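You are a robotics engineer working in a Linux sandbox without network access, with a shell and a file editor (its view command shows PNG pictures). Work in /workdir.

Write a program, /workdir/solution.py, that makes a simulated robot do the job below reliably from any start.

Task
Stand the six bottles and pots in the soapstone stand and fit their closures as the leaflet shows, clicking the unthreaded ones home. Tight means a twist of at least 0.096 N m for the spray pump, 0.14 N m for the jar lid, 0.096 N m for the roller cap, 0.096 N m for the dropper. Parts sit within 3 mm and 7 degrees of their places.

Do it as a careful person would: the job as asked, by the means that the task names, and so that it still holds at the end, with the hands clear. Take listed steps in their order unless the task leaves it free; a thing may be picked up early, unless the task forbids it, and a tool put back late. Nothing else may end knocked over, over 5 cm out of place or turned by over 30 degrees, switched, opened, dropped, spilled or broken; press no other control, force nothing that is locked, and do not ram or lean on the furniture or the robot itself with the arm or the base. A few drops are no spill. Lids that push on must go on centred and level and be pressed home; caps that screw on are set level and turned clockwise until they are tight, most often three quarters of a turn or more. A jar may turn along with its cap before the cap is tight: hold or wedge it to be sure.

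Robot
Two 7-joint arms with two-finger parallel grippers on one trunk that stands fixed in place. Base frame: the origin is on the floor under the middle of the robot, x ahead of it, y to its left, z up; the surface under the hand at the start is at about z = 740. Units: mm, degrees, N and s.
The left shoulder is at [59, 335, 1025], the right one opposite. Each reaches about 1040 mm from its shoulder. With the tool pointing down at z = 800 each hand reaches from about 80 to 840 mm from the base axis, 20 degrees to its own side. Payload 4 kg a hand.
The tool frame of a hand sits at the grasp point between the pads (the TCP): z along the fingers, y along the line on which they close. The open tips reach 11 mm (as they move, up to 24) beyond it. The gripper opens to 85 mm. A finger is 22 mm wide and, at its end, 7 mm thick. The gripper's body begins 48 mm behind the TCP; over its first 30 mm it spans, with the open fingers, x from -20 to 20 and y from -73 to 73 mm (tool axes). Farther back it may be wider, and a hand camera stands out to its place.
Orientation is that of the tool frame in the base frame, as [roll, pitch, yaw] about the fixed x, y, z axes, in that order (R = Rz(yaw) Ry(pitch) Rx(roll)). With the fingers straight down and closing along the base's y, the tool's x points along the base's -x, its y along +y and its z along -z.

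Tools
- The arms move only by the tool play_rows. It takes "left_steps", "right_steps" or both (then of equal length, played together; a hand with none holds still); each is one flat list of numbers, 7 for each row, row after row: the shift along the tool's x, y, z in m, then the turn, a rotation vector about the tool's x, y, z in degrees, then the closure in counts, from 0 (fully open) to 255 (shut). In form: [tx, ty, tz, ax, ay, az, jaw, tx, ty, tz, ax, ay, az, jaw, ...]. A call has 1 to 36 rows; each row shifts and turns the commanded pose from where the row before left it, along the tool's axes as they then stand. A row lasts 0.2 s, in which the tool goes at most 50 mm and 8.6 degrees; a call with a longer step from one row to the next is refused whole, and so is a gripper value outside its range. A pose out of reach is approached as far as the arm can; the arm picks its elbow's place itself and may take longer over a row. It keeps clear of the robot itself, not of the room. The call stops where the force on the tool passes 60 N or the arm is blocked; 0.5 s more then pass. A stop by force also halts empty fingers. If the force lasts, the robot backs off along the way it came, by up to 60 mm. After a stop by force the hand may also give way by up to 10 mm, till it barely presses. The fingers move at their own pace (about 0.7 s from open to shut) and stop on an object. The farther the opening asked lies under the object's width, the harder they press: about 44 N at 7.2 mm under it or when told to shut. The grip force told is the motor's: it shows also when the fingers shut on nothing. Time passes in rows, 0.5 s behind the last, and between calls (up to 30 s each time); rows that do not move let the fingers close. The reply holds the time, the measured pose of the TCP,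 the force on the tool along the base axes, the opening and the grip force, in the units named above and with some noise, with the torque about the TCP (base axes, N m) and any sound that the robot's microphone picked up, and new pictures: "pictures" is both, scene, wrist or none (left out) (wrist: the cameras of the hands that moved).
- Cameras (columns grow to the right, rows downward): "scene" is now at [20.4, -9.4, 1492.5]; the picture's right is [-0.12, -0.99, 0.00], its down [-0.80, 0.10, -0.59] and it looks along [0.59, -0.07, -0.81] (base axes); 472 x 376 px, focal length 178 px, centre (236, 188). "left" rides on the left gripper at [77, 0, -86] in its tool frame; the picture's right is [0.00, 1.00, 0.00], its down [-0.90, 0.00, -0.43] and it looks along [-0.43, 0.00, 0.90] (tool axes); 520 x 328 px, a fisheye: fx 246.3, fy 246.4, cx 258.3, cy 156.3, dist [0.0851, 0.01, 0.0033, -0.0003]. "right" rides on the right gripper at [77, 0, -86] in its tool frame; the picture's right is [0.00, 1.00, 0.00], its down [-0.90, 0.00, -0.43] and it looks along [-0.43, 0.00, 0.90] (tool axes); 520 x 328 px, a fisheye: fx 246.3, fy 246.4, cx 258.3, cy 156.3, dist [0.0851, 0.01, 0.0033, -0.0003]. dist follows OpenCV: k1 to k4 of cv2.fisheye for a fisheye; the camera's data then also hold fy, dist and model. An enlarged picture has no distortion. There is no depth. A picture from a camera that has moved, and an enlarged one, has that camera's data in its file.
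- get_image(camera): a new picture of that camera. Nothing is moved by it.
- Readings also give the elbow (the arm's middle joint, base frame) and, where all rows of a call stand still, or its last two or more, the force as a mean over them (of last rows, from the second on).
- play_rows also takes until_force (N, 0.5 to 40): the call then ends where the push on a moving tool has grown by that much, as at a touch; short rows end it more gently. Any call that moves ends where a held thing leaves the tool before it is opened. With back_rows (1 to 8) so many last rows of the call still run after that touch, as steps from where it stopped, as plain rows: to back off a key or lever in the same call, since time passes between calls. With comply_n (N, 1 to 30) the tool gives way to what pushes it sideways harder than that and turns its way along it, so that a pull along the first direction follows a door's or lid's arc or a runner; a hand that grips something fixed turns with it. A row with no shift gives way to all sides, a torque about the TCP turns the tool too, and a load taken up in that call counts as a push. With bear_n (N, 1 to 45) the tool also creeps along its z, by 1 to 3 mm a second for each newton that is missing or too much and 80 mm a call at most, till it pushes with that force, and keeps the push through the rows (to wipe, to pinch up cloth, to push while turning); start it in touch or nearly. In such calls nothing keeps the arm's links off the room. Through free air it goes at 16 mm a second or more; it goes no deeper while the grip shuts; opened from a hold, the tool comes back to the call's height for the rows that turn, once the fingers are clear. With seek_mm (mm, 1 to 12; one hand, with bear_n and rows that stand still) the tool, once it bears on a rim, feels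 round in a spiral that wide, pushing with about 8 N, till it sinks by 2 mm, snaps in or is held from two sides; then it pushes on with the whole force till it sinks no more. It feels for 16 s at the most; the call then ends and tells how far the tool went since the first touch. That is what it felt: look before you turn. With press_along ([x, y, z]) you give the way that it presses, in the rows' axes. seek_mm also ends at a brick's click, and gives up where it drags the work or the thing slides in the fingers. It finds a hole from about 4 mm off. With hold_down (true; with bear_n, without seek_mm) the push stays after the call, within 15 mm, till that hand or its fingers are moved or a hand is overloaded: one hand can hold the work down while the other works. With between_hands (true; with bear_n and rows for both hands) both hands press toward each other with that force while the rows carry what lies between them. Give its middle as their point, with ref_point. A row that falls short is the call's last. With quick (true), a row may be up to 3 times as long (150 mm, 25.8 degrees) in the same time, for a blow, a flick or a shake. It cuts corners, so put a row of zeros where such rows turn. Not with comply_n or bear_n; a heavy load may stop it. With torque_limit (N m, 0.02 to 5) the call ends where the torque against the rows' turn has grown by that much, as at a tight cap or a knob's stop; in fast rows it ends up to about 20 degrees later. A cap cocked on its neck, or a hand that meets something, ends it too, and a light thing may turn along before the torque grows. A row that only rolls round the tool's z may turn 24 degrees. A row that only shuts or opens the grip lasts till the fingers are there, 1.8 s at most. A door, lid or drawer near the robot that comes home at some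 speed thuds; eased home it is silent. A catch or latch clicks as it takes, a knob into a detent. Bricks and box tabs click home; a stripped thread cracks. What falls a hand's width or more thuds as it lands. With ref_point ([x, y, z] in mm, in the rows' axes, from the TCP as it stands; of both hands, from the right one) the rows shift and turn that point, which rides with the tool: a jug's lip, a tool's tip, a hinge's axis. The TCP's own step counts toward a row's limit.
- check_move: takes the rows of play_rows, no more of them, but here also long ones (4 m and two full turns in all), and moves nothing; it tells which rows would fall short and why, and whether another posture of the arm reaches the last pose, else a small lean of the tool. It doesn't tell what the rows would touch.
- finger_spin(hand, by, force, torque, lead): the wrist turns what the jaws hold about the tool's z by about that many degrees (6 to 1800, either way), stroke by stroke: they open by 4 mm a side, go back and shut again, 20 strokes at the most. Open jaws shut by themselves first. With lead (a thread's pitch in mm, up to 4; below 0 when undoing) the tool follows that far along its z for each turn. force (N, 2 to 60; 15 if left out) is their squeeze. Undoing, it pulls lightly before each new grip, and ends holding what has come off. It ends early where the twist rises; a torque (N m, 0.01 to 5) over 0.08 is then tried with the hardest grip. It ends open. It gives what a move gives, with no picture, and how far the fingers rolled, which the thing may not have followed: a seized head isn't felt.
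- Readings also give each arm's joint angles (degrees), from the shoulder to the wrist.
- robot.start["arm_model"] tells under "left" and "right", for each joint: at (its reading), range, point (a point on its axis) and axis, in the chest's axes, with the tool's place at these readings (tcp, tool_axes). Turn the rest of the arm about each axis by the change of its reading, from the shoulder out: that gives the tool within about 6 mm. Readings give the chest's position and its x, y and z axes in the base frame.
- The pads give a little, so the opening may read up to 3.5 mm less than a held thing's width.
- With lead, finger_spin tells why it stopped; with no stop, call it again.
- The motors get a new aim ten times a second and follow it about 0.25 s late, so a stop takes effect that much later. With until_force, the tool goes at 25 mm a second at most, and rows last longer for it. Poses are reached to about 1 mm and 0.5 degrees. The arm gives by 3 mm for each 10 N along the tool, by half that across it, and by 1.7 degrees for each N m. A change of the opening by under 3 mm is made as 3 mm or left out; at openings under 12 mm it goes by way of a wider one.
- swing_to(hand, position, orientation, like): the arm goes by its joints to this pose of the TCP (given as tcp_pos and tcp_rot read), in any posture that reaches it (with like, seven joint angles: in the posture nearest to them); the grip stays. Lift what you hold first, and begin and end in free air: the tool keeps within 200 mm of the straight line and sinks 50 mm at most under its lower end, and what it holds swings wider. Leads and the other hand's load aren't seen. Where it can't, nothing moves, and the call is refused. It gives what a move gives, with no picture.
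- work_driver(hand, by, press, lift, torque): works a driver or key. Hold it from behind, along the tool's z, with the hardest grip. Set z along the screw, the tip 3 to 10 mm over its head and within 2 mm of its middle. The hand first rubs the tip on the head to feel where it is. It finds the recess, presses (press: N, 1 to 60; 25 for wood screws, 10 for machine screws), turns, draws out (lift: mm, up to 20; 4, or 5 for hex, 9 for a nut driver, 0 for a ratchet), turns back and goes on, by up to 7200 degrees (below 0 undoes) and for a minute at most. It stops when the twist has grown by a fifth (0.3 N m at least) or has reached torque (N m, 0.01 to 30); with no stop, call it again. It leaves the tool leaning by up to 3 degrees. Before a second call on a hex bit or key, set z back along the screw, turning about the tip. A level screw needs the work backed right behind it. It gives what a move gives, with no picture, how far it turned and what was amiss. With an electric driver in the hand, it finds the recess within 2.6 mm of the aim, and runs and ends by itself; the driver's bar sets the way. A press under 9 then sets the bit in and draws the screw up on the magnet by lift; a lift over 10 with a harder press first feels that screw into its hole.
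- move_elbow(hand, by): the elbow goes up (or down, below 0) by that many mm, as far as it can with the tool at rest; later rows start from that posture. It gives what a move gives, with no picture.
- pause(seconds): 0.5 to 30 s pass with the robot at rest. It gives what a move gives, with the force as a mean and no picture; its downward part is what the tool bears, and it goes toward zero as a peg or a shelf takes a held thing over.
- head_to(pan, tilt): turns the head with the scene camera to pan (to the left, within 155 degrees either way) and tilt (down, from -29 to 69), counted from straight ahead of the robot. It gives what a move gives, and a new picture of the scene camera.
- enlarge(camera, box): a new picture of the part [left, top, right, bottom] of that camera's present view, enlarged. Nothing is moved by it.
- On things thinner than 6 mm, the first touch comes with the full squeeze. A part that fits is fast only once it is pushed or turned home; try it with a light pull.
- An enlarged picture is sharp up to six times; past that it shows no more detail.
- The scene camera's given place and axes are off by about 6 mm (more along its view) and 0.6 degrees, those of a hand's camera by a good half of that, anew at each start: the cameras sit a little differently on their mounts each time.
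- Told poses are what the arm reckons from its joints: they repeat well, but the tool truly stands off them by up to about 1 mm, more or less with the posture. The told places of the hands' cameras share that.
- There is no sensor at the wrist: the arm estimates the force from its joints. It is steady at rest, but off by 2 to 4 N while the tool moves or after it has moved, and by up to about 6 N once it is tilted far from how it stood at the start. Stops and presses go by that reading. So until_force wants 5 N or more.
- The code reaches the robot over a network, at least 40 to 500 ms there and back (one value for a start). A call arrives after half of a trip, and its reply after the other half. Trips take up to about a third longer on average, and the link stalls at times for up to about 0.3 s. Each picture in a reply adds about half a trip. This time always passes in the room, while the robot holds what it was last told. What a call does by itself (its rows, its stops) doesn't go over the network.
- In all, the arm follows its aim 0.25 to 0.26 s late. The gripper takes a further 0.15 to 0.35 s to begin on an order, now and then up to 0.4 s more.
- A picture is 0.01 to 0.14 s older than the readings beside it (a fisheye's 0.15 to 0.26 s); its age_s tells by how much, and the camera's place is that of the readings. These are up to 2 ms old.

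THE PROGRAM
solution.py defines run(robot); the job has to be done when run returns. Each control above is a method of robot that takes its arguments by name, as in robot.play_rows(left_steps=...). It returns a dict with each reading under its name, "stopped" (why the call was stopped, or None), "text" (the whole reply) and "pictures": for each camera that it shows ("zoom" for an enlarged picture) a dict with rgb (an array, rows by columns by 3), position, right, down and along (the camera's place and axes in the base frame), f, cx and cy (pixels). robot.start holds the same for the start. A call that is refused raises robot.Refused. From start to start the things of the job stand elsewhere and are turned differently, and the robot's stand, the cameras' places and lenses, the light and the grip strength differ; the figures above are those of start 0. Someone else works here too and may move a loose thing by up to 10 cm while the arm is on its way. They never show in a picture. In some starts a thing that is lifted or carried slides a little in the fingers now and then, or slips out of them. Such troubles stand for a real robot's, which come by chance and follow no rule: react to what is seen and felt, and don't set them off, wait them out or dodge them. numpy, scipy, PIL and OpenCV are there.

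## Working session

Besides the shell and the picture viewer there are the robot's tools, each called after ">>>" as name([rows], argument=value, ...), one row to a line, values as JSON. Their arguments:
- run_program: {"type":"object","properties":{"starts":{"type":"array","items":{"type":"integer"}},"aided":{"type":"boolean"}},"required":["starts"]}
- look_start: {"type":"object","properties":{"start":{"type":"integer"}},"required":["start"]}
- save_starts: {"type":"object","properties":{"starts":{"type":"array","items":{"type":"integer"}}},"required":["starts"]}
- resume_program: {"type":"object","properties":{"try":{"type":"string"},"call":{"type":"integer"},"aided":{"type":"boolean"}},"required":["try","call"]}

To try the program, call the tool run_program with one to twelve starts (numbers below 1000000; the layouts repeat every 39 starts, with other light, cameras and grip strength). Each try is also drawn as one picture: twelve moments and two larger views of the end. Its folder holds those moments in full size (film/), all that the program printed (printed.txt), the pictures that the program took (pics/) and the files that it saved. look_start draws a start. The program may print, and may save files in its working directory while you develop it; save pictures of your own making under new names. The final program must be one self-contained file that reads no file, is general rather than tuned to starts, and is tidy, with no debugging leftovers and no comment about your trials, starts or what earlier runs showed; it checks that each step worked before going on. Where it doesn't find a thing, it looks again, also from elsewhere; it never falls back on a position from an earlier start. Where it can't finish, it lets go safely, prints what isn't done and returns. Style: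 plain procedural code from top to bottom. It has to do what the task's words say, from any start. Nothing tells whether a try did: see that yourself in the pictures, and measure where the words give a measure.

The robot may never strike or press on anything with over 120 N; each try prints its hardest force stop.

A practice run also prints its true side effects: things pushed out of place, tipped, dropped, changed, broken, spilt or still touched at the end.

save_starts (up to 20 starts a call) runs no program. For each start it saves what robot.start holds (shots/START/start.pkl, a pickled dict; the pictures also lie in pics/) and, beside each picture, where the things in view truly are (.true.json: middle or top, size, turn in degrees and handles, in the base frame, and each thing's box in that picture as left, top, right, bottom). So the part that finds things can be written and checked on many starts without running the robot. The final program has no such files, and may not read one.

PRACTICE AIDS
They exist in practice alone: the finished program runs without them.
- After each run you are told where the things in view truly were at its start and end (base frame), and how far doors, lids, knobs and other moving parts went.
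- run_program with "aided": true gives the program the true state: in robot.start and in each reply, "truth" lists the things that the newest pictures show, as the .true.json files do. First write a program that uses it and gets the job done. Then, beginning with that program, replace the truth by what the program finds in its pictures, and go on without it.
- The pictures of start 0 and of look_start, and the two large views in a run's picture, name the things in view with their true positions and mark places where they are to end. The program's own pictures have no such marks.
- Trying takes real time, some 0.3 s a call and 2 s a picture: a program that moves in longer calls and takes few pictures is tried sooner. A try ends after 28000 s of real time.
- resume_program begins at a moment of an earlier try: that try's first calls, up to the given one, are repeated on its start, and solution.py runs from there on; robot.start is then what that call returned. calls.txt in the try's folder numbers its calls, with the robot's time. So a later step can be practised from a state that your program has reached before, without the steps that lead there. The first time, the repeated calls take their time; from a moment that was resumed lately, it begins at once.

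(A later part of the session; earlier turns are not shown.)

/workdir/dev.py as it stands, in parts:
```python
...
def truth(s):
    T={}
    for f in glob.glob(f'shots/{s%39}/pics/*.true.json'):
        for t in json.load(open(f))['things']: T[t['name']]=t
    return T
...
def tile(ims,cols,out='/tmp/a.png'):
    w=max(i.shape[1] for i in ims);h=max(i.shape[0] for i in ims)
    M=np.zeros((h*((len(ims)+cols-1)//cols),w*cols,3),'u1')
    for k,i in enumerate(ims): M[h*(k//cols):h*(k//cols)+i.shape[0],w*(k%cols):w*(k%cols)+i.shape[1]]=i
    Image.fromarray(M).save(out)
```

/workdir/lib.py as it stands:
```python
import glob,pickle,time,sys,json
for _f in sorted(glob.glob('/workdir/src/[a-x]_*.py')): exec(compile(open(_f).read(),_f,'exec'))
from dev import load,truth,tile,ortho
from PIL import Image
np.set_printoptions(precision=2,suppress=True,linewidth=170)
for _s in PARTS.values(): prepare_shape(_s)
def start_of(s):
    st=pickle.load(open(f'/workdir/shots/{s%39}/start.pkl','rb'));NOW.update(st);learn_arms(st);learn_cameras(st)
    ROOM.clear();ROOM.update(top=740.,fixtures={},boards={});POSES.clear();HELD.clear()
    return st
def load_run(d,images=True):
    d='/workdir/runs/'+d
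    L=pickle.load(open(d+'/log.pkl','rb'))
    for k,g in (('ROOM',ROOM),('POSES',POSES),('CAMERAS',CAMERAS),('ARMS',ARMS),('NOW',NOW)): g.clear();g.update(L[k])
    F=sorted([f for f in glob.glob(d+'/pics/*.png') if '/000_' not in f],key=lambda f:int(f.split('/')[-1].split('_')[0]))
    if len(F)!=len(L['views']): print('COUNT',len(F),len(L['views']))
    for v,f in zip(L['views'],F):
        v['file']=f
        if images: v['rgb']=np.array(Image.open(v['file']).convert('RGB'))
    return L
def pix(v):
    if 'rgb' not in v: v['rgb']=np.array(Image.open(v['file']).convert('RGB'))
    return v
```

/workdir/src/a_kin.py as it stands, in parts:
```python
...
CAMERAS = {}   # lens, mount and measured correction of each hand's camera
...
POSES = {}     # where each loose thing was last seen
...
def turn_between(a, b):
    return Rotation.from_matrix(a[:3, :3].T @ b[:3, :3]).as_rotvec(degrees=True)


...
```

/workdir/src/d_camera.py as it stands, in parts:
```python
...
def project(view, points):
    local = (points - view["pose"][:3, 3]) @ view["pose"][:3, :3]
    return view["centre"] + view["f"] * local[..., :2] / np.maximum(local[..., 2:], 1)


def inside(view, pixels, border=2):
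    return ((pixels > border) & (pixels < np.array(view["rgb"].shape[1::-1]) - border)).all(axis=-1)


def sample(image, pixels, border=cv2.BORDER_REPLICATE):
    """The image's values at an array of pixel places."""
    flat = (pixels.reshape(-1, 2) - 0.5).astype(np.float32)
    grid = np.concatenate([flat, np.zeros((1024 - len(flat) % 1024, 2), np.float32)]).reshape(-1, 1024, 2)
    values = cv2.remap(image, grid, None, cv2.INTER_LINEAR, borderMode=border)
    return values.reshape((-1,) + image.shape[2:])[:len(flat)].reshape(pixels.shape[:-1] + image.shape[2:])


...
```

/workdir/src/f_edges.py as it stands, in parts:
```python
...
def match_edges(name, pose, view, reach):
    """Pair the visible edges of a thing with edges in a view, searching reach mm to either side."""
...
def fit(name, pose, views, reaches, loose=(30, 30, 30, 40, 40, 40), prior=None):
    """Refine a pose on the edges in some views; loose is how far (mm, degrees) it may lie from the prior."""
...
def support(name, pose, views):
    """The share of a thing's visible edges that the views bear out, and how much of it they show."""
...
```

View /tmp/a.png

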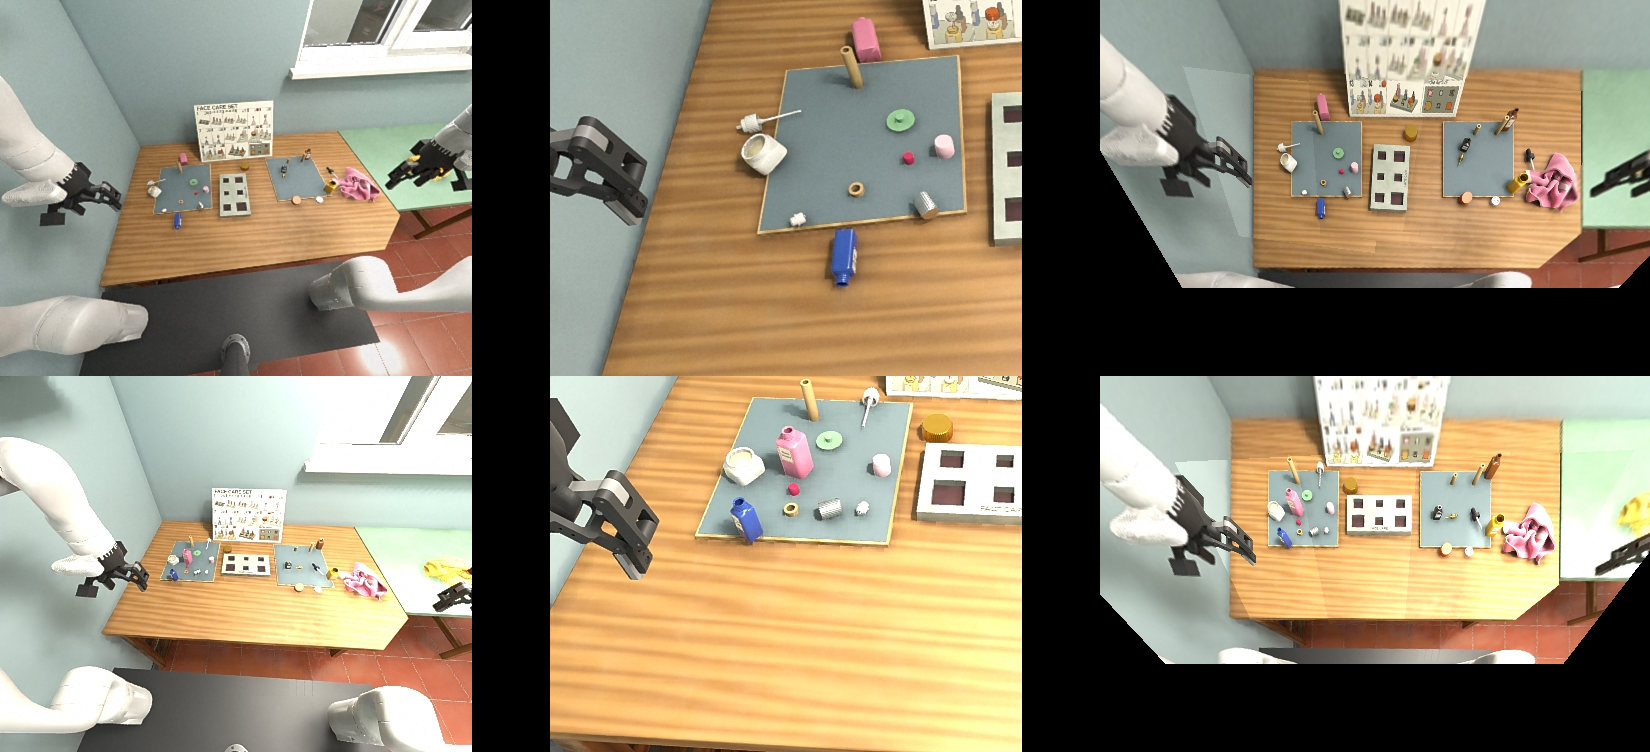

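>>> run_program(starts=[0,3,6,9,10,14,18,19,21,27,30,33])

```text
start 0: the program ran to its end; ended at 226 s after 145 calls; force stops 0; side effects: none; picture: runs/010_start0/film.png
truly, at the start (base frame, mm): soapstone stand middle [531.0, -63.0, 751.0], turned -3.0 degrees; rose water bottle middle [810.0, 201.0, 758.0], turned 101.0 degrees; roller bottle middle [411.0, 208.0, 753.0], turned 146.0 degrees; almond oil bottle middle [736.0, -512.0, 784.0], turned -90.0 degrees; cream jar middle [586.0, 332.0, 766.0], turned -44.0 degrees; kohl pot middle [653.0, -353.0, 770.0], turned -108.0 degrees; powder shaker middle [497.0, -544.0, 781.0], turned 42.0 degrees; inner disc middle [630.0, 140.0, 757.0], turned 76.0 degrees; spray pump middle [658.0, 337.0, 752.0], turned -75.0 degrees; spray nozzle middle [557.0, 127.0, 757.0], turned -4.0 degrees; spray cap middle [567.0, 75.0, 763.0], turned 165.0 degrees; jar lid middle [711.0, -145.0, 752.0], turned 129.0 degrees; roller ball insert middle [474.0, 271.0, 758.0], turned -108.0 degrees; roller cap middle [472.0, 102.0, 762.0], turned 174.0 degrees; dropper middle [607.0, -616.0, 753.0], turned 106.0 degrees; sifter middle [446.0, -478.0, 747.0], turned -147.0 degrees
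truly, at the end (base frame, mm): soapstone stand middle [531.0, -63.0, 751.0], turned -3.0 degrees; rose water bottle middle [810.0, 201.0, 758.0], turned 101.0 degrees; roller bottle middle [411.0, 208.0, 753.0], turned 146.0 degrees; almond oil bottle middle [736.0, -512.0, 784.0], turned -90.0 degrees; cream jar middle [586.0, 332.0, 766.0], turned -44.0 degrees; kohl pot middle [653.0, -353.0, 770.0], turned -108.0 degrees; powder shaker middle [497.0, -544.0, 781.0], turned 42.0 degrees; inner disc middle [630.0, 140.0, 757.0], turned 76.0 degrees; spray pump middle [658.0, 337.0, 752.0], turned -75.0 degrees; spray nozzle middle [557.0, 127.0, 757.0], turned -4.0 degrees; spray cap middle [567.0, 75.0, 763.0], turned 165.0 degrees; jar lid middle [711.0, -145.0, 752.0], turned 129.0 degrees; roller ball insert middle [474.0, 271.0, 758.0], turned -108.0 degrees; roller cap middle [472.0, 102.0, 762.0], turned 174.0 degrees; dropper middle [607.0, -616.0, 753.0], turned 106.0 degrees; sifter middle [446.0, -478.0, 747.0], turned -147.0 degrees
[ 160 -828] [972 484] [array([ 624., -412.]), array([616., 192.])] [526. -65. 763.] 14.9
left 7 [ 2.2   3.15  2.39  0.1   0.03  0.35 -2.26 -0.9  -3.18 -0.37] [530.9 -63.8 763.9]
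20 82.9 130.0 119 4
right 6 [ 0.27  1.1  -0.41  0.32  0.37  0.01  0.   -2.32  0.4  -0.02] [530.5 -64.1 762.8]
20 179.7 225.5 209 5

start 3: the program ran to its end; ended at 191 s after 140 calls; force stops 0; side effects: none; picture: runs/010_start3/film.png
truly, at the start (base frame, mm): soapstone stand middle [659.0, -111.0, 751.0], turned 75.0 degrees; rose water bottle middle [677.0, 214.0, 793.0], turned 9.0 degrees; roller bottle middle [476.0, 232.0, 786.0], turned -163.0 degrees; almond oil bottle middle [590.0, -613.0, 756.0], turned -99.0 degrees; cream jar middle [592.0, 335.0, 765.0], turned -116.0 degrees; kohl pot middle [599.0, -336.0, 770.0], turned -147.0 degrees; powder shaker middle [517.0, -472.0, 781.0], turned -138.0 degrees; inner disc middle [730.0, 130.0, 757.0], turned -170.0 degrees; spray pump middle [558.0, 251.0, 762.0], turned -69.0 degrees; spray nozzle middle [743.0, 229.0, 757.0], turned -85.0 degrees; spray cap middle [676.0, 85.0, 763.0], turned 1.0 degrees; jar lid middle [613.0, 100.0, 762.0], turned -90.0 degrees; roller ball insert middle [547.0, 177.0, 758.0], turned 63.0 degrees; roller cap middle [547.0, 101.0, 762.0], turned 21.0 degrees; dropper middle [665.0, -510.0, 763.0], turned 162.0 degrees; sifter middle [451.0, -513.0, 751.0], turned -11.0 degrees
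truly, at the end (base frame, mm): soapstone stand middle [659.0, -111.0, 751.0], turned 75.0 degrees; rose water bottle middle [677.0, 214.0, 793.0], turned 9.0 degrees; roller bottle middle [476.0, 232.0, 786.0], turned -163.0 degrees; almond oil bottle middle [590.0, -613.0, 756.0], turned -99.0 degrees; cream jar middle [592.0, 335.0, 765.0], turned -116.0 degrees; kohl pot middle [599.0, -336.0, 770.0], turned -147.0 degrees; powder shaker middle [517.0, -472.0, 781.0], turned -138.0 degrees; inner disc middle [730.0, 130.0, 757.0], turned -170.0 degrees; spray pump middle [558.0, 251.0, 762.0], turned -69.0 degrees; spray nozzle middle [743.0, 229.0, 757.0], turned -85.0 degrees; spray cap middle [676.0, 85.0, 763.0], turned 1.0 degrees; jar lid middle [613.0, 100.0, 762.0], turned -90.0 degrees; roller ball insert middle [547.0, 177.0, 758.0], turned 63.0 degrees; roller cap middle [547.0, 101.0, 762.0], turned 21.0 degrees; dropper middle [665.0, -510.0, 763.0], turned 162.0 degrees; sifter middle [451.0, -513.0, 751.0], turned -11.0 degrees
[ 176 -828] [976 476] [array([ 632., -412.]), array([612., 188.])] [ 658. -113.  763.] 14.7
left 4 [ -2.09   2.8   12.    -0.16  -0.13   0.09  -0.02   4.87 -12.24  -0.12] [ 659.8 -111.8  763.6]
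22 49.5 100.9 101 4
right 7 [ 2.04 -0.26  1.28 -0.17 -0.06 -0.31 -1.39 -1.22 -2.02  0.33] [ 660.9 -111.3  763.5]
20 145.8 191.0 190 5

start 6: the program ran to its end; ended at 230 s after 147 calls; force stops 0; side effects: none; picture: runs/010_start6/film.png
truly, at the start (base frame, mm): soapstone stand middle [651.0, -124.0, 751.0], turned 177.0 degrees; rose water bottle middle [864.0, 270.0, 758.0], turned 92.0 degrees; roller bottle middle [492.0, 386.0, 776.0], turned -64.0 degrees; almond oil bottle middle [738.0, -497.0, 784.0], turned -155.0 degrees; cream jar middle [695.0, 388.0, 764.0], turned 153.0 degrees; kohl pot middle [644.0, -316.0, 770.0], turned -11.0 degrees; powder shaker middle [615.0, -554.0, 766.0], turned -166.0 degrees; inner disc middle [612.0, 336.0, 757.0], turned -153.0 degrees; spray pump middle [611.0, 269.0, 762.0], turned -82.0 degrees; spray nozzle middle [788.0, 219.0, 757.0], turned -73.0 degrees; spray cap middle [701.0, 136.0, 763.0], turned 135.0 degrees; jar lid middle [773.0, 49.0, 752.0], turned 176.0 degrees; roller ball insert middle [485.0, 240.0, 748.0], turned -141.0 degrees; roller cap middle [559.0, 211.0, 762.0], turned 95.0 degrees; dropper middle [683.0, -504.0, 761.0], turned -103.0 degrees; sifter middle [505.0, -444.0, 752.0], turned 118.0 degrees
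truly, at the end (base frame, mm): soapstone stand middle [651.0, -124.0, 751.0], turned 177.0 degrees; rose water bottle middle [864.0, 270.0, 758.0], turned 92.0 degrees; roller bottle middle [492.0, 386.0, 776.0], turned -64.0 degrees; almond oil bottle middle [738.0, -497.0, 784.0], turned -155.0 degrees; cream jar middle [695.0, 388.0, 764.0], turned 153.0 degrees; kohl pot middle [644.0, -316.0, 770.0], turned -11.0 degrees; powder shaker middle [615.0, -554.0, 766.0], turned -166.0 degrees; inner disc middle [612.0, 336.0, 757.0], turned -153.0 degrees; spray pump middle [611.0, 269.0, 762.0], turned -82.0 degrees; spray nozzle middle [788.0, 219.0, 757.0], turned -73.0 degrees; spray cap middle [701.0, 136.0, 763.0], turned 135.0 degrees; jar lid middle [773.0, 49.0, 752.0], turned 176.0 degrees; roller ball insert middle [485.0, 240.0, 748.0], turned -141.0 degrees; roller cap middle [559.0, 211.0, 762.0], turned 95.0 degrees; dropper middle [683.0, -504.0, 761.0], turned -103.0 degrees; sifter middle [505.0, -444.0, 752.0], turned 118.0 degrees
[ 228 -784] [1036  528] [array([668., 240.]), array([ 668., -364.])] [ 655. -128.  763.] 15.3
left 4 [ -0.26  -1.04 -12.18   0.21   0.16  -0.08  -2.35  -0.33  11.97   0.08] [ 649.9 -124.3  764.5]
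24 55.7 116.4 110 3
right 7 [ 1.03 -0.35  5.04 -0.22 -0.27  0.22 -0.57 -0.98 -4.85 -0.06] [ 651.2 -123.8  762.7]
24 166.9 229.8 216 4

start 9: the program ran to its end; ended at 217 s after 157 calls; force stops 0; side effects: none; picture: runs/010_start9/film.png
truly, at the start (base frame, mm): soapstone stand middle [557.0, -79.0, 751.0], turned -24.0 degrees; rose water bottle middle [732.0, 347.0, 793.0], turned 35.0 degrees; roller bottle middle [565.0, 156.0, 786.0], turned -111.0 degrees; almond oil bottle middle [698.0, -426.0, 784.0], turned 8.0 degrees; cream jar middle [663.0, 328.0, 767.0], turned -90.0 degrees; kohl pot middle [661.0, -293.0, 770.0], turned -177.0 degrees; powder shaker middle [542.0, -489.0, 781.0], turned 121.0 degrees; inner disc middle [670.0, 207.0, 757.0], turned -54.0 degrees; spray pump middle [607.0, 290.0, 762.0], turned 53.0 degrees; spray nozzle middle [617.0, 221.0, 757.0], turned 157.0 degrees; spray cap middle [769.0, 70.0, 753.0], turned 173.0 degrees; jar lid middle [761.0, 23.0, 752.0], turned -36.0 degrees; roller ball insert middle [495.0, 206.0, 748.0], turned -58.0 degrees; roller cap middle [494.0, 339.0, 752.0], turned 70.0 degrees; dropper middle [770.0, -502.0, 762.0], turned -90.0 degrees; sifter middle [485.0, -386.0, 747.0], turned 97.0 degrees
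truly, at the end (base frame, mm): soapstone stand middle [557.0, -79.0, 751.0], turned -24.0 degrees; rose water bottle middle [732.0, 347.0, 793.0], turned 35.0 degrees; roller bottle middle [565.0, 156.0, 786.0], turned -111.0 degrees; almond oil bottle middle [698.0, -426.0, 784.0], turned 8.0 degrees; cream jar middle [663.0, 328.0, 767.0], turned -90.0 degrees; kohl pot middle [661.0, -293.0, 770.0], turned -177.0 degrees; powder shaker middle [542.0, -489.0, 781.0], turned 121.0 degrees; inner disc middle [670.0, 207.0, 757.0], turned -54.0 degrees; spray pump middle [607.0, 290.0, 762.0], turned 53.0 degrees; spray nozzle middle [617.0, 221.0, 757.0], turned 157.0 degrees; jar lid middle [761.0, 23.0, 752.0], turned -36.0 degrees; roller ball insert middle [495.0, 206.0, 748.0], turned -58.0 degrees; roller cap middle [494.0, 339.0, 752.0], turned 70.0 degrees; dropper middle [770.0, -502.0, 762.0], turned -90.0 degrees; sifter middle [485.0, -386.0, 747.0], turned 97.0 degrees; shaker cap middle [547.0, -321.0, 761.0], turned -87.0 degrees
[ 212 -780] [1020  532] [array([668., 244.]), array([ 656., -356.])] [547. -77. 763.] 15.0
left 7 [ 0.05 -0.59 -0.07 -0.23 -0.1  -0.45 -0.72 -0.14  0.14  0.47] [557.4 -80.1 763.8]
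24 74.0 117.2 116 4
right 6 [ 2.52 -2.85 -2.5  -0.31 -0.27  0.2   1.15 -0.79  2.66 -0.2 ] [557.7 -79.9 764.2]
24 166.0 217.1 215 5

start 10: the program ran to its end; ended at 217 s after 155 calls; force stops 0; side effects: none; picture: runs/010_start10/film.png
truly, at the start (base frame, mm): soapstone stand middle [643.0, -63.0, 751.0], turned 20.0 degrees; rose water bottle middle [714.0, 352.0, 793.0], turned 86.0 degrees; roller bottle middle [463.0, 216.0, 753.0], turned 90.0 degrees; almond oil bottle middle [782.0, -462.0, 784.0], turned -147.0 degrees; cream jar middle [647.0, 339.0, 767.0], turned 16.0 degrees; kohl pot middle [706.0, -359.0, 770.0], turned -66.0 degrees; powder shaker middle [527.0, -416.0, 781.0], turned 99.0 degrees; inner disc middle [630.0, 263.0, 757.0], turned -123.0 degrees; spray pump middle [814.0, 311.0, 762.0], turned 3.0 degrees; spray nozzle middle [601.0, 209.0, 757.0], turned 165.0 degrees; spray cap middle [631.0, 94.0, 753.0], turned -2.0 degrees; jar lid middle [783.0, 124.0, 762.0], turned -80.0 degrees; roller ball insert middle [557.0, 195.0, 758.0], turned 42.0 degrees; roller cap middle [557.0, 352.0, 762.0], turned 161.0 degrees; dropper middle [714.0, -430.0, 763.0], turned -176.0 degrees; sifter middle [506.0, -493.0, 753.0], turned -105.0 degrees
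truly, at the end (base frame, mm): soapstone stand middle [643.0, -63.0, 751.0], turned 20.0 degrees; rose water bottle middle [714.0, 352.0, 793.0], turned 86.0 degrees; roller bottle middle [463.0, 216.0, 753.0], turned 90.0 degrees; almond oil bottle middle [782.0, -462.0, 784.0], turned -147.0 degrees; cream jar middle [647.0, 339.0, 767.0], turned 16.0 degrees; kohl pot middle [706.0, -359.0, 770.0], turned -66.0 degrees; powder shaker middle [527.0, -416.0, 781.0], turned 99.0 degrees; inner disc middle [630.0, 263.0, 757.0], turned -123.0 degrees; spray pump middle [814.0, 311.0, 762.0], turned 3.0 degrees; spray nozzle middle [601.0, 209.0, 757.0], turned 165.0 degrees; spray cap middle [631.0, 94.0, 753.0], turned -2.0 degrees; jar lid middle [783.0, 124.0, 762.0], turned -80.0 degrees; roller ball insert middle [557.0, 195.0, 758.0], turned 42.0 degrees; roller cap middle [557.0, 352.0, 762.0], turned 161.0 degrees; dropper middle [714.0, -430.0, 763.0], turned -176.0 degrees; sifter middle [506.0, -493.0, 753.0], turned -105.0 degrees
[ 228 -784] [1028  524] [array([ 676., -356.]), array([664., 264.])] [643. -68. 763.] 14.6
left 5 [ 3.02  1.02 -1.14 -0.    0.01  0.05 -1.14 -3.04  1.42 -0.05] [644.4 -64.5 763.7]
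24 58.8 103.4 99 3
right 7 [-2.13  0.04  5.3  -0.05  0.18 -0.42  0.52  1.31 -5.21  0.41] [643.9 -63.9 763.3]
24 167.7 216.7 204 4

start 14: the program ran to its end; ended at 220 s after 139 calls; force stops 0; side effects: none; picture: runs/010_start14/film.png
truly, at the start (base frame, mm): soapstone stand middle [593.0, -129.0, 751.0], turned -91.0 degrees; rose water bottle middle [729.0, 262.0, 793.0], turned -46.0 degrees; roller bottle middle [490.0, 318.0, 786.0], turned -35.0 degrees; almond oil bottle middle [555.0, -476.0, 784.0], turned 179.0 degrees; cream jar middle [586.0, 294.0, 767.0], turned -125.0 degrees; kohl pot middle [616.0, -343.0, 770.0], turned -45.0 degrees; powder shaker middle [436.0, -413.0, 771.0], turned -91.0 degrees; inner disc middle [605.0, 192.0, 757.0], turned -117.0 degrees; spray pump middle [717.0, 205.0, 800.0], turned -90.0 degrees; spray nozzle middle [679.0, 166.0, 757.0], turned -54.0 degrees; spray cap middle [698.0, 26.0, 753.0], turned -2.0 degrees; jar lid middle [736.0, -136.0, 752.0], turned 175.0 degrees; roller ball insert middle [440.0, 226.0, 748.0], turned -35.0 degrees; roller cap middle [441.0, 99.0, 752.0], turned 103.0 degrees; dropper middle [695.0, -539.0, 763.0], turned 163.0 degrees; sifter middle [491.0, -417.0, 757.0], turned 5.0 degrees
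truly, at the end (base frame, mm): soapstone stand middle [593.0, -129.0, 751.0], turned -91.0 degrees; rose water bottle middle [729.0, 262.0, 793.0], turned -46.0 degrees; roller bottle middle [490.0, 318.0, 786.0], turned -35.0 degrees; almond oil bottle middle [555.0, -476.0, 784.0], turned 179.0 degrees; cream jar middle [586.0, 294.0, 767.0], turned -125.0 degrees; kohl pot middle [616.0, -343.0, 770.0], turned -45.0 degrees; powder shaker middle [436.0, -413.0, 771.0], turned -91.0 degrees; inner disc middle [605.0, 192.0, 757.0], turned -117.0 degrees; spray pump middle [717.0, 205.0, 800.0], turned -90.0 degrees; spray nozzle middle [679.0, 166.0, 757.0], turned -54.0 degrees; spray cap middle [698.0, 26.0, 753.0], turned -2.0 degrees; jar lid middle [736.0, -136.0, 752.0], turned 175.0 degrees; roller ball insert middle [440.0, 226.0, 748.0], turned -35.0 degrees; roller cap middle [441.0, 99.0, 752.0], turned 103.0 degrees; dropper middle [695.0, -539.0, 763.0], turned 163.0 degrees; sifter middle [491.0, -417.0, 757.0], turned 5.0 degrees
[ 160 -824] [968 476] [array([608., 188.]), array([ 620., -412.])] [ 583. -131.  763.] 15.0
left 5 [-2.3  -1.36  0.94 -0.3  -0.1  -0.22 -2.43 -1.23 -0.88  0.22] [ 592.9 -129.2  763.9]
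20 63.6 113.1 107 4
right 7 [ 1.29 -0.91  2.16 -0.05 -0.06 -0.05  0.09  2.38 -1.07 -0.01] [ 592.5 -130.5  763.2]
20 168.0 219.5 210 5

start 18: the program ran to its end; ended at 245 s after 158 calls; force stops 0; side effects: none; picture: runs/010_start18/film.png
truly, at the start (base frame, mm): soapstone stand middle [626.0, -108.0, 751.0], turned -90.0 degrees; rose water bottle middle [671.0, 385.0, 758.0], turned -171.0 degrees; roller bottle middle [475.0, 105.0, 753.0], turned 95.0 degrees; almond oil bottle middle [685.0, -450.0, 784.0], turned 165.0 degrees; cream jar middle [674.0, 251.0, 767.0], turned 86.0 degrees; kohl pot middle [691.0, -359.0, 770.0], turned -33.0 degrees; powder shaker middle [570.0, -462.0, 781.0], turned -18.0 degrees; inner disc middle [684.0, 177.0, 757.0], turned -13.0 degrees; spray pump middle [732.0, 120.0, 762.0], turned -68.0 degrees; spray nozzle middle [603.0, 306.0, 757.0], turned 166.0 degrees; spray cap middle [738.0, 34.0, 753.0], turned 156.0 degrees; jar lid middle [761.0, -36.0, 752.0], turned -12.0 degrees; roller ball insert middle [445.0, 182.0, 748.0], turned -77.0 degrees; roller cap middle [580.0, 127.0, 762.0], turned 116.0 degrees; dropper middle [761.0, -554.0, 763.0], turned 145.0 degrees; sifter middle [483.0, -478.0, 747.0], turned 28.0 degrees
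truly, at the end (base frame, mm): soapstone stand middle [626.0, -108.0, 751.0], turned -90.0 degrees; rose water bottle middle [671.0, 385.0, 758.0], turned -171.0 degrees; roller bottle middle [475.0, 105.0, 753.0], turned 95.0 degrees; almond oil bottle middle [685.0, -450.0, 784.0], turned 165.0 degrees; cream jar middle [674.0, 251.0, 767.0], turned 86.0 degrees; kohl pot middle [691.0, -359.0, 770.0], turned -33.0 degrees; powder shaker middle [570.0, -462.0, 781.0], turned -18.0 degrees; inner disc middle [684.0, 177.0, 757.0], turned -13.0 degrees; spray pump middle [732.0, 120.0, 762.0], turned -68.0 degrees; spray nozzle middle [603.0, 306.0, 757.0], turned 166.0 degrees; spray cap middle [738.0, 34.0, 753.0], turned 156.0 degrees; jar lid middle [761.0, -36.0, 752.0], turned -12.0 degrees; roller ball insert middle [445.0, 182.0, 748.0], turned -77.0 degrees; roller cap middle [580.0, 127.0, 762.0], turned 116.0 degrees; dropper middle [761.0, -554.0, 763.0], turned 145.0 degrees; sifter middle [483.0, -478.0, 747.0], turned 28.0 degrees
[ 220 -832] [1032  480] [array([664., 192.]), array([ 664., -412.])] [ 619. -107.  763.] 14.7
left 5 [-2.14 -0.48  2.38  0.19 -0.12  0.26 -3.05  0.5  -2.77 -0.31] [ 626.2 -107.2  765.2]
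24 62.0 117.2 114 4
right 7 [-0.08  3.13 -3.06 -0.23 -0.29 -1.21  3.2  -0.91  4.55  1.06] [ 625.7 -107.4  763.5]
24 172.1 244.8 232 5

start 19: the program ran to its end; ended at 167 s after 124 calls; force stops 0; side effects: none; picture: runs/010_start19/film.png
truly, at the start (base frame, mm): soapstone stand middle [671.0, -120.0, 751.0], turned -103.0 degrees; rose water bottle middle [690.0, 306.0, 793.0], turned -67.0 degrees; roller bottle middle [487.0, 298.0, 786.0], turned 54.0 degrees; almond oil bottle middle [754.0, -450.0, 784.0], turned -107.0 degrees; cream jar middle [597.0, 246.0, 767.0], turned 179.0 degrees; kohl pot middle [646.0, -433.0, 770.0], turned -16.0 degrees; powder shaker middle [547.0, -370.0, 781.0], turned 132.0 degrees; inner disc middle [768.0, 187.0, 754.0], turned -77.0 degrees; spray pump middle [580.0, 321.0, 762.0], turned 39.0 degrees; spray nozzle middle [710.0, 182.0, 757.0], turned 32.0 degrees; spray cap middle [706.0, 35.0, 753.0], turned 0.0 degrees; jar lid middle [613.0, 100.0, 762.0], turned -90.0 degrees; roller ball insert middle [539.0, 159.0, 758.0], turned 92.0 degrees; roller cap middle [417.0, 202.0, 752.0], turned -152.0 degrees; dropper middle [662.0, -493.0, 762.0], turned -137.0 degrees; sifter middle [419.0, -418.0, 747.0], turned 135.0 degrees
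truly, at the end (base frame, mm): soapstone stand middle [671.0, -120.0, 751.0], turned -103.0 degrees; rose water bottle middle [690.0, 306.0, 793.0], turned -67.0 degrees; roller bottle middle [487.0, 298.0, 786.0], turned 54.0 degrees; almond oil bottle middle [754.0, -450.0, 784.0], turned -107.0 degrees; cream jar middle [597.0, 246.0, 767.0], turned 179.0 degrees; kohl pot middle [646.0, -433.0, 770.0], turned -16.0 degrees; powder shaker middle [547.0, -370.0, 781.0], turned 132.0 degrees; inner disc middle [768.0, 187.0, 754.0], turned -77.0 degrees; spray pump middle [580.0, 321.0, 762.0], turned 39.0 degrees; spray nozzle middle [710.0, 182.0, 757.0], turned 32.0 degrees; spray cap middle [706.0, 35.0, 753.0], turned 0.0 degrees; jar lid middle [613.0, 100.0, 762.0], turned -90.0 degrees; roller ball insert middle [539.0, 159.0, 758.0], turned 92.0 degrees; roller cap middle [417.0, 202.0, 752.0], turned -152.0 degrees; dropper middle [662.0, -493.0, 762.0], turned -137.0 degrees; sifter middle [419.0, -418.0, 747.0], turned 135.0 degrees
[ 168 -820] [976 488] [array([ 604., -412.]), array([608., 192.])] [ 664. -119.  763.] 14.6
left 4 [-0.46  0.69 -2.12 -0.07 -0.02 -0.03  0.22 -1.01  2.16  0.01] [ 671.5 -119.9  763.5]
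18 49.8 84.2 82 3
right 7 [-2.47  2.06  1.07  0.19  0.14 -0.21 -0.45 -1.   -0.87  0.15] [ 670.2 -120.2  763. ]
20 128.5 166.6 161 4

start 21: the program ran to its end; ended at 306 s after 160 calls; force stops 0; side effects: none; picture: runs/010_start21/film.png
truly, at the start (base frame, mm): soapstone stand middle [586.0, -80.0, 751.0], turned -149.0 degrees; rose water bottle middle [716.0, 233.0, 793.0], turned 11.0 degrees; roller bottle middle [518.0, 361.0, 786.0], turned -128.0 degrees; almond oil bottle middle [638.0, -482.0, 784.0], turned 175.0 degrees; cream jar middle [787.0, 208.0, 767.0], turned -44.0 degrees; kohl pot middle [724.0, -338.0, 770.0], turned -84.0 degrees; powder shaker middle [531.0, -400.0, 781.0], turned 43.0 degrees; inner disc middle [614.0, 260.0, 757.0], turned 53.0 degrees; spray pump middle [729.0, 292.0, 762.0], turned 101.0 degrees; spray nozzle middle [809.0, 364.0, 757.0], turned -132.0 degrees; spray cap middle [779.0, -23.0, 753.0], turned -54.0 degrees; jar lid middle [736.0, 126.0, 762.0], turned -2.0 degrees; roller ball insert middle [474.0, 316.0, 748.0], turned 145.0 degrees; roller cap middle [471.0, 244.0, 752.0], turned 85.0 degrees; dropper middle [679.0, -396.0, 763.0], turned -79.0 degrees; sifter middle [464.0, -408.0, 747.0], turned -4.0 degrees
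truly, at the end (base frame, mm): soapstone stand middle [586.0, -80.0, 751.0], turned -149.0 degrees; rose water bottle middle [716.0, 233.0, 793.0], turned 11.0 degrees; roller bottle middle [518.0, 361.0, 786.0], turned -128.0 degrees; almond oil bottle middle [638.0, -482.0, 784.0], turned 175.0 degrees; cream jar middle [787.0, 208.0, 767.0], turned -44.0 degrees; kohl pot middle [724.0, -338.0, 770.0], turned -84.0 degrees; powder shaker middle [531.0, -400.0, 781.0], turned 43.0 degrees; inner disc middle [614.0, 260.0, 757.0], turned 53.0 degrees; spray pump middle [729.0, 292.0, 762.0], turned 101.0 degrees; spray nozzle middle [809.0, 364.0, 757.0], turned -132.0 degrees; spray cap middle [779.0, -23.0, 753.0], turned -54.0 degrees; jar lid middle [736.0, 126.0, 762.0], turned -2.0 degrees; roller ball insert middle [474.0, 316.0, 748.0], turned 145.0 degrees; roller cap middle [471.0, 244.0, 752.0], turned 85.0 degrees; dropper middle [679.0, -396.0, 763.0], turned -79.0 degrees; sifter middle [464.0, -408.0, 747.0], turned -4.0 degrees
[ 236 -776] [1044  532] [array([ 696., -360.]), array([672., 260.])] [595. -80. 763.] 15.4
left 7 [-1.46  4.26  8.3  -0.08 -0.11  0.53  4.4  -2.71 -8.21 -0.53] [585.4 -79.2 764.5]
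24 93.3 158.2 140 4
right 7 [ 2.86 -2.61  0.5   0.03 -0.09 -0.23 -1.94  1.8  -0.    0.27] [585.4 -79.1 761.4]
24 236.7 305.4 265 5

start 27: the program ran to its end; ended at 230 s after 146 calls; force stops 0; side effects: none; picture: runs/010_start27/film.png
truly, at the start (base frame, mm): soapstone stand middle [566.0, -111.0, 751.0], turned 50.0 degrees; rose water bottle middle [780.0, 252.0, 793.0], turned -29.0 degrees; roller bottle middle [485.0, 235.0, 776.0], turned 133.0 degrees; almond oil bottle middle [688.0, -524.0, 784.0], turned 38.0 degrees; cream jar middle [651.0, 314.0, 767.0], turned 114.0 degrees; kohl pot middle [847.0, -363.0, 755.0], turned -63.0 degrees; powder shaker middle [586.0, -472.0, 781.0], turned 87.0 degrees; inner disc middle [717.0, 130.0, 757.0], turned 154.0 degrees; spray pump middle [674.0, 239.0, 762.0], turned 124.0 degrees; spray nozzle middle [798.0, 181.0, 757.0], turned -51.0 degrees; spray cap middle [766.0, -120.0, 753.0], turned -86.0 degrees; jar lid middle [788.0, 59.0, 762.0], turned 93.0 degrees; roller ball insert middle [592.0, 220.0, 758.0], turned 47.0 degrees; roller cap middle [488.0, 188.0, 752.0], turned -160.0 degrees; dropper middle [781.0, -451.0, 762.0], turned 30.0 degrees; sifter middle [520.0, -435.0, 757.0], turned 135.0 degrees
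truly, at the end (base frame, mm): soapstone stand middle [566.0, -111.0, 751.0], turned 50.0 degrees; rose water bottle middle [780.0, 252.0, 793.0], turned -29.0 degrees; roller bottle middle [485.0, 235.0, 776.0], turned 133.0 degrees; almond oil bottle middle [688.0, -524.0, 784.0], turned 38.0 degrees; cream jar middle [651.0, 314.0, 767.0], turned 114.0 degrees; kohl pot middle [847.0, -363.0, 755.0], turned -63.0 degrees; powder shaker middle [586.0, -472.0, 781.0], turned 87.0 degrees; inner disc middle [717.0, 130.0, 757.0], turned 154.0 degrees; spray pump middle [674.0, 239.0, 762.0], turned 124.0 degrees; spray nozzle middle [798.0, 181.0, 757.0], turned -51.0 degrees; spray cap middle [766.0, -120.0, 753.0], turned -86.0 degrees; jar lid middle [788.0, 59.0, 762.0], turned 93.0 degrees; roller ball insert middle [592.0, 220.0, 758.0], turned 47.0 degrees; roller cap middle [488.0, 188.0, 752.0], turned -160.0 degrees; dropper middle [781.0, -451.0, 762.0], turned 30.0 degrees; sifter middle [520.0, -435.0, 757.0], turned 135.0 degrees
[ 208 -816] [1000  484] [array([644., 196.]), array([ 640., -408.])] [ 544. -110.  763.] 14.4
left 4 [-2.75  1.53  2.95  0.35  0.74 -0.44 -0.32 -1.41 -2.97  0.41] [ 567.1 -111.4  764. ]
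22 71.5 136.2 126 4
right 7 [ 0.03 -1.33  6.02  0.01 -0.04  0.53  0.72 -1.28 -6.17 -0.52] [ 566.9 -110.8  763.1]
20 191.0 229.4 214 5

start 30: the program ran to its end; ended at 261 s after 163 calls; force stops 0; side effects: none; picture: runs/010_start30/film.png
truly, at the start (base frame, mm): soapstone stand middle [584.0, -67.0, 751.0], turned 41.0 degrees; rose water bottle middle [711.0, 365.0, 793.0], turned -47.0 degrees; roller bottle middle [472.0, 232.0, 776.0], turned 145.0 degrees; almond oil bottle middle [631.0, -400.0, 784.0], turned -67.0 degrees; cream jar middle [635.0, 331.0, 767.0], turned 92.0 degrees; kohl pot middle [776.0, -302.0, 770.0], turned 6.0 degrees; powder shaker middle [459.0, -514.0, 761.0], turned -11.0 degrees; inner disc middle [705.0, 252.0, 757.0], turned 122.0 degrees; spray pump middle [809.0, 207.0, 752.0], turned 159.0 degrees; spray nozzle middle [602.0, 161.0, 757.0], turned -134.0 degrees; spray cap middle [706.0, 157.0, 763.0], turned 34.0 degrees; jar lid middle [771.0, 31.0, 752.0], turned -70.0 degrees; roller ball insert middle [493.0, 323.0, 748.0], turned -2.0 degrees; roller cap middle [556.0, 196.0, 762.0], turned 94.0 degrees; dropper middle [710.0, -402.0, 763.0], turned -9.0 degrees; sifter middle [576.0, -488.0, 757.0], turned -89.0 degrees
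truly, at the end (base frame, mm): soapstone stand middle [584.0, -67.0, 751.0], turned 41.0 degrees; rose water bottle middle [711.0, 365.0, 793.0], turned -47.0 degrees; roller bottle middle [472.0, 232.0, 776.0], turned 145.0 degrees; almond oil bottle middle [631.0, -400.0, 784.0], turned -67.0 degrees; cream jar middle [635.0, 331.0, 767.0], turned 92.0 degrees; kohl pot middle [776.0, -302.0, 770.0], turned 6.0 degrees; powder shaker middle [459.0, -514.0, 761.0], turned -11.0 degrees; inner disc middle [705.0, 252.0, 757.0], turned 122.0 degrees; spray pump middle [809.0, 207.0, 752.0], turned 159.0 degrees; spray nozzle middle [602.0, 161.0, 757.0], turned -134.0 degrees; spray cap middle [706.0, 157.0, 763.0], turned 34.0 degrees; jar lid middle [771.0, 31.0, 752.0], turned -70.0 degrees; roller ball insert middle [493.0, 323.0, 748.0], turned -2.0 degrees; roller cap middle [556.0, 196.0, 762.0], turned 94.0 degrees; dropper middle [710.0, -402.0, 763.0], turned -9.0 degrees; sifter middle [576.0, -488.0, 757.0], turned -89.0 degrees
[ 228 -784] [1048  540] [array([672., 244.]), array([ 668., -364.])] [592. -68. 763.] 14.9
left 7 [-1.73  2.32 -0.01  0.01  0.02  0.34 -1.7   2.3  -0.03 -0.34] [583.8 -67.  763.6]
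24 79.8 130.9 126 4
right 7 [-1.53 -4.7   6.55  0.39 -0.03 -0.11  8.87  1.49 -3.11  0.15] [584.5 -67.4 763. ]
24 203.5 261.1 243 5

start 33: the program ran to its end; ended at 276 s after 155 calls; force stops 0; side effects: none; picture: runs/010_start33/film.png
truly, at the start (base frame, mm): soapstone stand middle [625.0, -56.0, 751.0], turned -98.0 degrees; rose water bottle middle [755.0, 425.0, 758.0], turned -167.0 degrees; roller bottle middle [475.0, 302.0, 753.0], turned 73.0 degrees; almond oil bottle middle [613.0, -397.0, 784.0], turned 92.0 degrees; cream jar middle [608.0, 385.0, 765.0], turned 6.0 degrees; kohl pot middle [832.0, -313.0, 755.0], turned -177.0 degrees; powder shaker middle [542.0, -425.0, 781.0], turned 45.0 degrees; inner disc middle [653.0, 263.0, 757.0], turned 11.0 degrees; spray pump middle [807.0, 193.0, 769.0], turned 12.0 degrees; spray nozzle middle [725.0, 402.0, 747.0], turned 50.0 degrees; spray cap middle [797.0, 129.0, 763.0], turned -1.0 degrees; jar lid middle [627.0, 147.0, 762.0], turned 90.0 degrees; roller ball insert middle [479.0, 370.0, 748.0], turned 164.0 degrees; roller cap middle [465.0, 256.0, 752.0], turned -164.0 degrees; dropper middle [757.0, -404.0, 763.0], turned -174.0 degrees; sifter middle [477.0, -388.0, 747.0], turned 34.0 degrees
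truly, at the end (base frame, mm): soapstone stand middle [625.0, -56.0, 751.0], turned -98.0 degrees; rose water bottle middle [755.0, 425.0, 758.0], turned -167.0 degrees; roller bottle middle [475.0, 302.0, 753.0], turned 73.0 degrees; almond oil bottle middle [613.0, -397.0, 784.0], turned 92.0 degrees; cream jar middle [608.0, 385.0, 765.0], turned 6.0 degrees; kohl pot middle [832.0, -313.0, 755.0], turned -177.0 degrees; powder shaker middle [542.0, -425.0, 781.0], turned 45.0 degrees; inner disc middle [653.0, 263.0, 757.0], turned 11.0 degrees; spray pump middle [807.0, 193.0, 769.0], turned 12.0 degrees; spray cap middle [797.0, 129.0, 763.0], turned -1.0 degrees; jar lid middle [627.0, 147.0, 762.0], turned 90.0 degrees; roller ball insert middle [479.0, 370.0, 748.0], turned 164.0 degrees; roller cap middle [465.0, 256.0, 752.0], turned -164.0 degrees; dropper middle [757.0, -404.0, 763.0], turned -174.0 degrees; sifter middle [477.0, -388.0, 747.0], turned 34.0 degrees; shaker cap middle [514.0, -291.0, 761.0], turned -42.0 degrees
[ 228 -796] [1036  520] [array([672., 232.]), array([ 676., -380.])] [631. -68. 763.] 15.1
left 5 [-0.33  1.5   4.81 -0.1  -0.03  0.18  0.47 -2.11 -5.07 -0.2 ] [624.  -55.1 763.4]
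24 68.4 133.9 123 4
right 7 [-1.19  0.3  -2.62  0.06  0.07 -0.46  0.23 -0.94  2.7   0.33] [624.5 -55.2 763.4]
24 208.2 275.9 250 5
```

```bash
cd /workdir; cat runs/010_start*/setbacks.txt | sed 's/^[0-9]* [0-9.]* //; s/\[.*//' | sort | uniq -c | sort -rn | head; grep -h refused runs/010_start*/setbacks.txt | head -5
cat >> lib.py <<'E'
def draw(v,name,pose,col=(255,0,0),im=None,k=1,reach=1.2,show_found=False):
    im=cv2.resize(v['rgb'],None,fx=k,fy=k,interpolation=cv2.INTER_CUBIC) if im is None else im
    m=match_edges(name,pose,v,reach)
    for p,n,o,s in zip(m['pixels'],m['normals'],m['offsets'],m['strength']):
        if show_found and s>6: cv2.circle(im,tuple(((p+o*n)*k-.5).round().astype(int).tolist()),0,(0,255,0),-1)
        cv2.circle(im,tuple((p*k-.5).round().astype(int).tolist()),0 if k<2 else 1,col,-1)
    return im
E
cat > t16.py <<'E'
exec(open('lib.py').read())
for d in sys.argv[1:]:
  L=load_run('010_start'+d);S=POSES['stand'];T=truth(int(d))['soapstone stand']
  for v in L['views']:
    if v['tag']!='cal': continue
    v['pose']=v['told']@CAMERAS[v['hand']]['fix']
    P=fit('stand',S,[v],(4,2,1.5,1),(10,10,10,2,2,2))
    print(d,v['hand'],P[:3,3]-S[:3,3],turn_between(S,P),np.round(support('stand',P,[v]),2),v['joints'].round())
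E
python3 t16.py 18 21 27
```

```text
     48 ("the left hand can't reach 
     27 ("the right hand can't reach 
      2 ('the left hand has no free way to 
18 left [0.45 0.01 1.53] [ 0.32  0.3  -1.36] [0.88 1.  ] [  27.   58.  -45.   38. -143.  -93.  -22.]
18 left [ 0.35 -0.34  2.17] [ 0.05  0.29 -1.41] [0.88 0.97] [ 32.  40. -42. 105. -83. -60.  60.]
18 left [0.48 0.26 2.07] [ 0.11  0.16 -1.41] [0.87 0.98] [34. 44. -1. 56. -7. 61. 22.]
18 left [0.26 0.23 1.81] [ 0.12  0.27 -1.43] [0.87 0.97] [ 35.  26.  -1. 119.  11. -15.  -8.]
18 left [0.47 0.33 2.2 ] [ 0.18  0.09 -1.39] [0.87 1.  ] [ 37.  57. -43.  44.  60.  86. -86.]
18 right [-0.27  0.1   0.44] [ 0.16 -0.12 -0.07] [0.87 1.  ] [  -1.   43.  -45.   69. -150.  -79.  -11.]
18 right [-0.17 -0.29  0.21] [ 0.27  0.16 -0.02] [0.87 1.  ] [  15.   49.  -25.   49. -154.  -91.   51.]
18 right [-0.15  0.26 -0.28] [-0.33 -0.2  -0.13] [0.86 0.97] [  41.   46.  -21.   78. -120.  -82.   55.]
18 right [-0.17 -0.36 -0.31] [ 0.3   0.43 -0.03] [0.88 0.97] [ 19.  56.   0.  31.  -0.  93. -19.]
18 right [-0.13  0.18  0.33] [ 0.06 -0.31 -0.13] [0.88 0.96] [ 37.  20.   2. 136. -42. -29.  21.]
18 right [-0.05  0.02 -0.04] [0.21 0.1  0.01] [0.87 0.99] [ 14.  32.  -0.  79. -16.  54.  49.]
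18 right [-0.18 -0.18 -0.12] [-0.11  0.07 -0.02] [0.87 1.  ] [20. 47. -6. 51. -1. 82. 76.]
21 left [-0.25 -0.03  3.31] [-0.12  0.07 -0.34] [0.87 1.  ] [ 22.  52. -45.  51.  34.  87. 154.]
21 left [-0.05  0.02  3.32] [-0.12 -0.07 -0.38] [0.87 1.  ] [  40.   61.    3.   18.    5.  108. -132.]
21 left [-0.19 -0.16  2.98] [-0.19  0.09 -0.31] [0.86 0.97] [  32.   36.  -44.  114.   97.   60. -127.]
21 left [-0.05 -0.06  3.26] [ 0.17 -0.08 -0.39] [0.85 0.99] [34. 37.  0. 68. -8. 56. 24.]
21 left [-0.06  0.09  2.97] [ 0.19 -0.01 -0.41] [0.87 1.  ] [ 45.  62.  40.  20. -40. 100.  67.]
21 left [-0.14 -0.18  3.2 ] [-0.21  0.09 -0.35] [0.87 1.  ] [ 35.  22.  -2. 128.   4. -19.  -2.]
21 left [-0.12  0.11  3.15] [ 0.05 -0.09 -0.38] [0.86 1.  ] [ 33.  51. -46.  57.  59.  85. -93.]
21 right [-0.57 -0.39  0.17] [ 0.03 -0.05 -0.06] [0.85 1.  ] [   1.   40.  -45.   76. -152.  -76.  -16.]
21 right [-0.05  0.9   0.11] [ 0.1   0.13 -0.01] [0.88 1.  ] [  29.   43.    3.   56.    6.   86. -122.]
21 right [-0.23  0.45  0.18] [0.03 0.09 0.  ] [0.88 1.  ] [ 23.  51.  -1.  42.   1.  87. -24.]
21 right [-0.05 -0.19 -0.36] [-0.09 -0.03  0.02] [0.88 0.98] [  28.   20.  -24.  137.  116.   41. -145.]
21 right [-0.66  0.23  0.03] [-0.08 -0.09  0.03] [0.87 1.  ] [  34.   29.   23.   88.  150.  -53. -124.]
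21 right [0.27 0.3  0.1 ] [-0.2   0.01 -0.02] [0.87 1.  ] [27. 41. -0. 61. -4. 76. 74.]
21 right [1.03 0.49 0.72] [ 0.03  0.06 -0.02] [0.85 1.  ] [  3.  18.  -2. 138.  54. -32. -25.]
27 left [ 0.64 -0.87  0.88] [ 0.49 -0.21  0.46] [0.89 0.97] [ 33.  45. -24.  58.  17.  80. 156.]
27 left [ 0.46 -0.74  1.01] [ 0.46 -0.34  0.42] [0.87 0.99] [  40.   61.  -25.   23. -152. -106.   37.]
27 left [ 0.2  -0.92  1.15] [ 0.04 -0.06  0.34] [0.88 1.  ] [ 41.  38. -42. 112. -86. -65.  50.]
27 left [ 0.46 -0.57  1.01] [-0.23  0.09  0.42] [0.85 0.97] [38. 37. -1. 70. -7. 54. 20.]
27 left [ 0.27 -0.77  0.69] [0.14 0.13 0.25] [0.87 0.97] [ 25.  24. -22. 126. -26. -22.  28.]
27 left [ 0.21 -0.66  0.96] [-0.08 -0.2   0.4 ] [0.86 1.  ] [  37.   53.  -46.   55. -120.  -86.   84.]
27 right [ 0.44 -0.52  0.4 ] [ 0.15 -0.16  0.01] [0.88 1.  ] [  -4.   36.  -45.   82. -154.  -72.  -14.]
27 right [ 0.02 -0.17  0.24] [ 0.01 -0.18 -0.  ] [0.88 1.  ] [  27.   38.    2.   65.    7.   82. -121.]
27 right [-0.09 -0.27 -0.19] [ 0.11 -0.23  0.02] [0.89 0.98] [  46.   41.  -20.   84.   56.   82. -130.]
27 right [ 0.09 -0.21 -0.04] [-0.04 -0.17  0.01] [0.88 1.  ] [ 21.  45.  -2.  53.   1.  82. -22.]
27 right [ 0.2  -0.02  0.11] [ 0.14 -0.2   0.02] [0.88 1.  ] [ 14.  25.  -3.  91. -15.  50.  47.]
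27 right [-0.07 -0.14 -0.25] [ 0.25 -0.17  0.  ] [0.88 1.  ] [21. 37. -8. 68. -0. 74. 73.]
27 right [-0.15  0.01  0.14] [ 0.07 -0.21 -0.  ] [0.88 1.  ] [ 38.  24.   1.  94.  27.  51. -72.]
```

```bash
cd /workdir && cat > t17.py <<'E'
exec(open('lib.py').read())
ims=[]
for d in sys.argv[1:]:
  L=load_run('010_start'+d)
  V=[v for v in L['views'] if v['tag']=='survey']
  X,Y=np.meshgrid(np.arange(960,330,-1.5),np.arange(520,-720,-1.5),indexing='ij');P=np.dstack([X,Y,np.full(X.shape,750.)])
  im=np.zeros(X.shape+(3,),'u1');best=np.full(X.shape,1e9)
  for v in V:
    px=project(v,P);dd=np.linalg.norm(P-v['pose'][:3,3],axis=2);ok=inside(v,px)&(dd<best)
    im[ok]=sample(v['rgb'],px[ok]);best[ok]=dd[ok]
  ims.append(im)
tile(ims,2)
E
python3 t17.py 3 6 9 21 27 33
```

```text
(no output)
```

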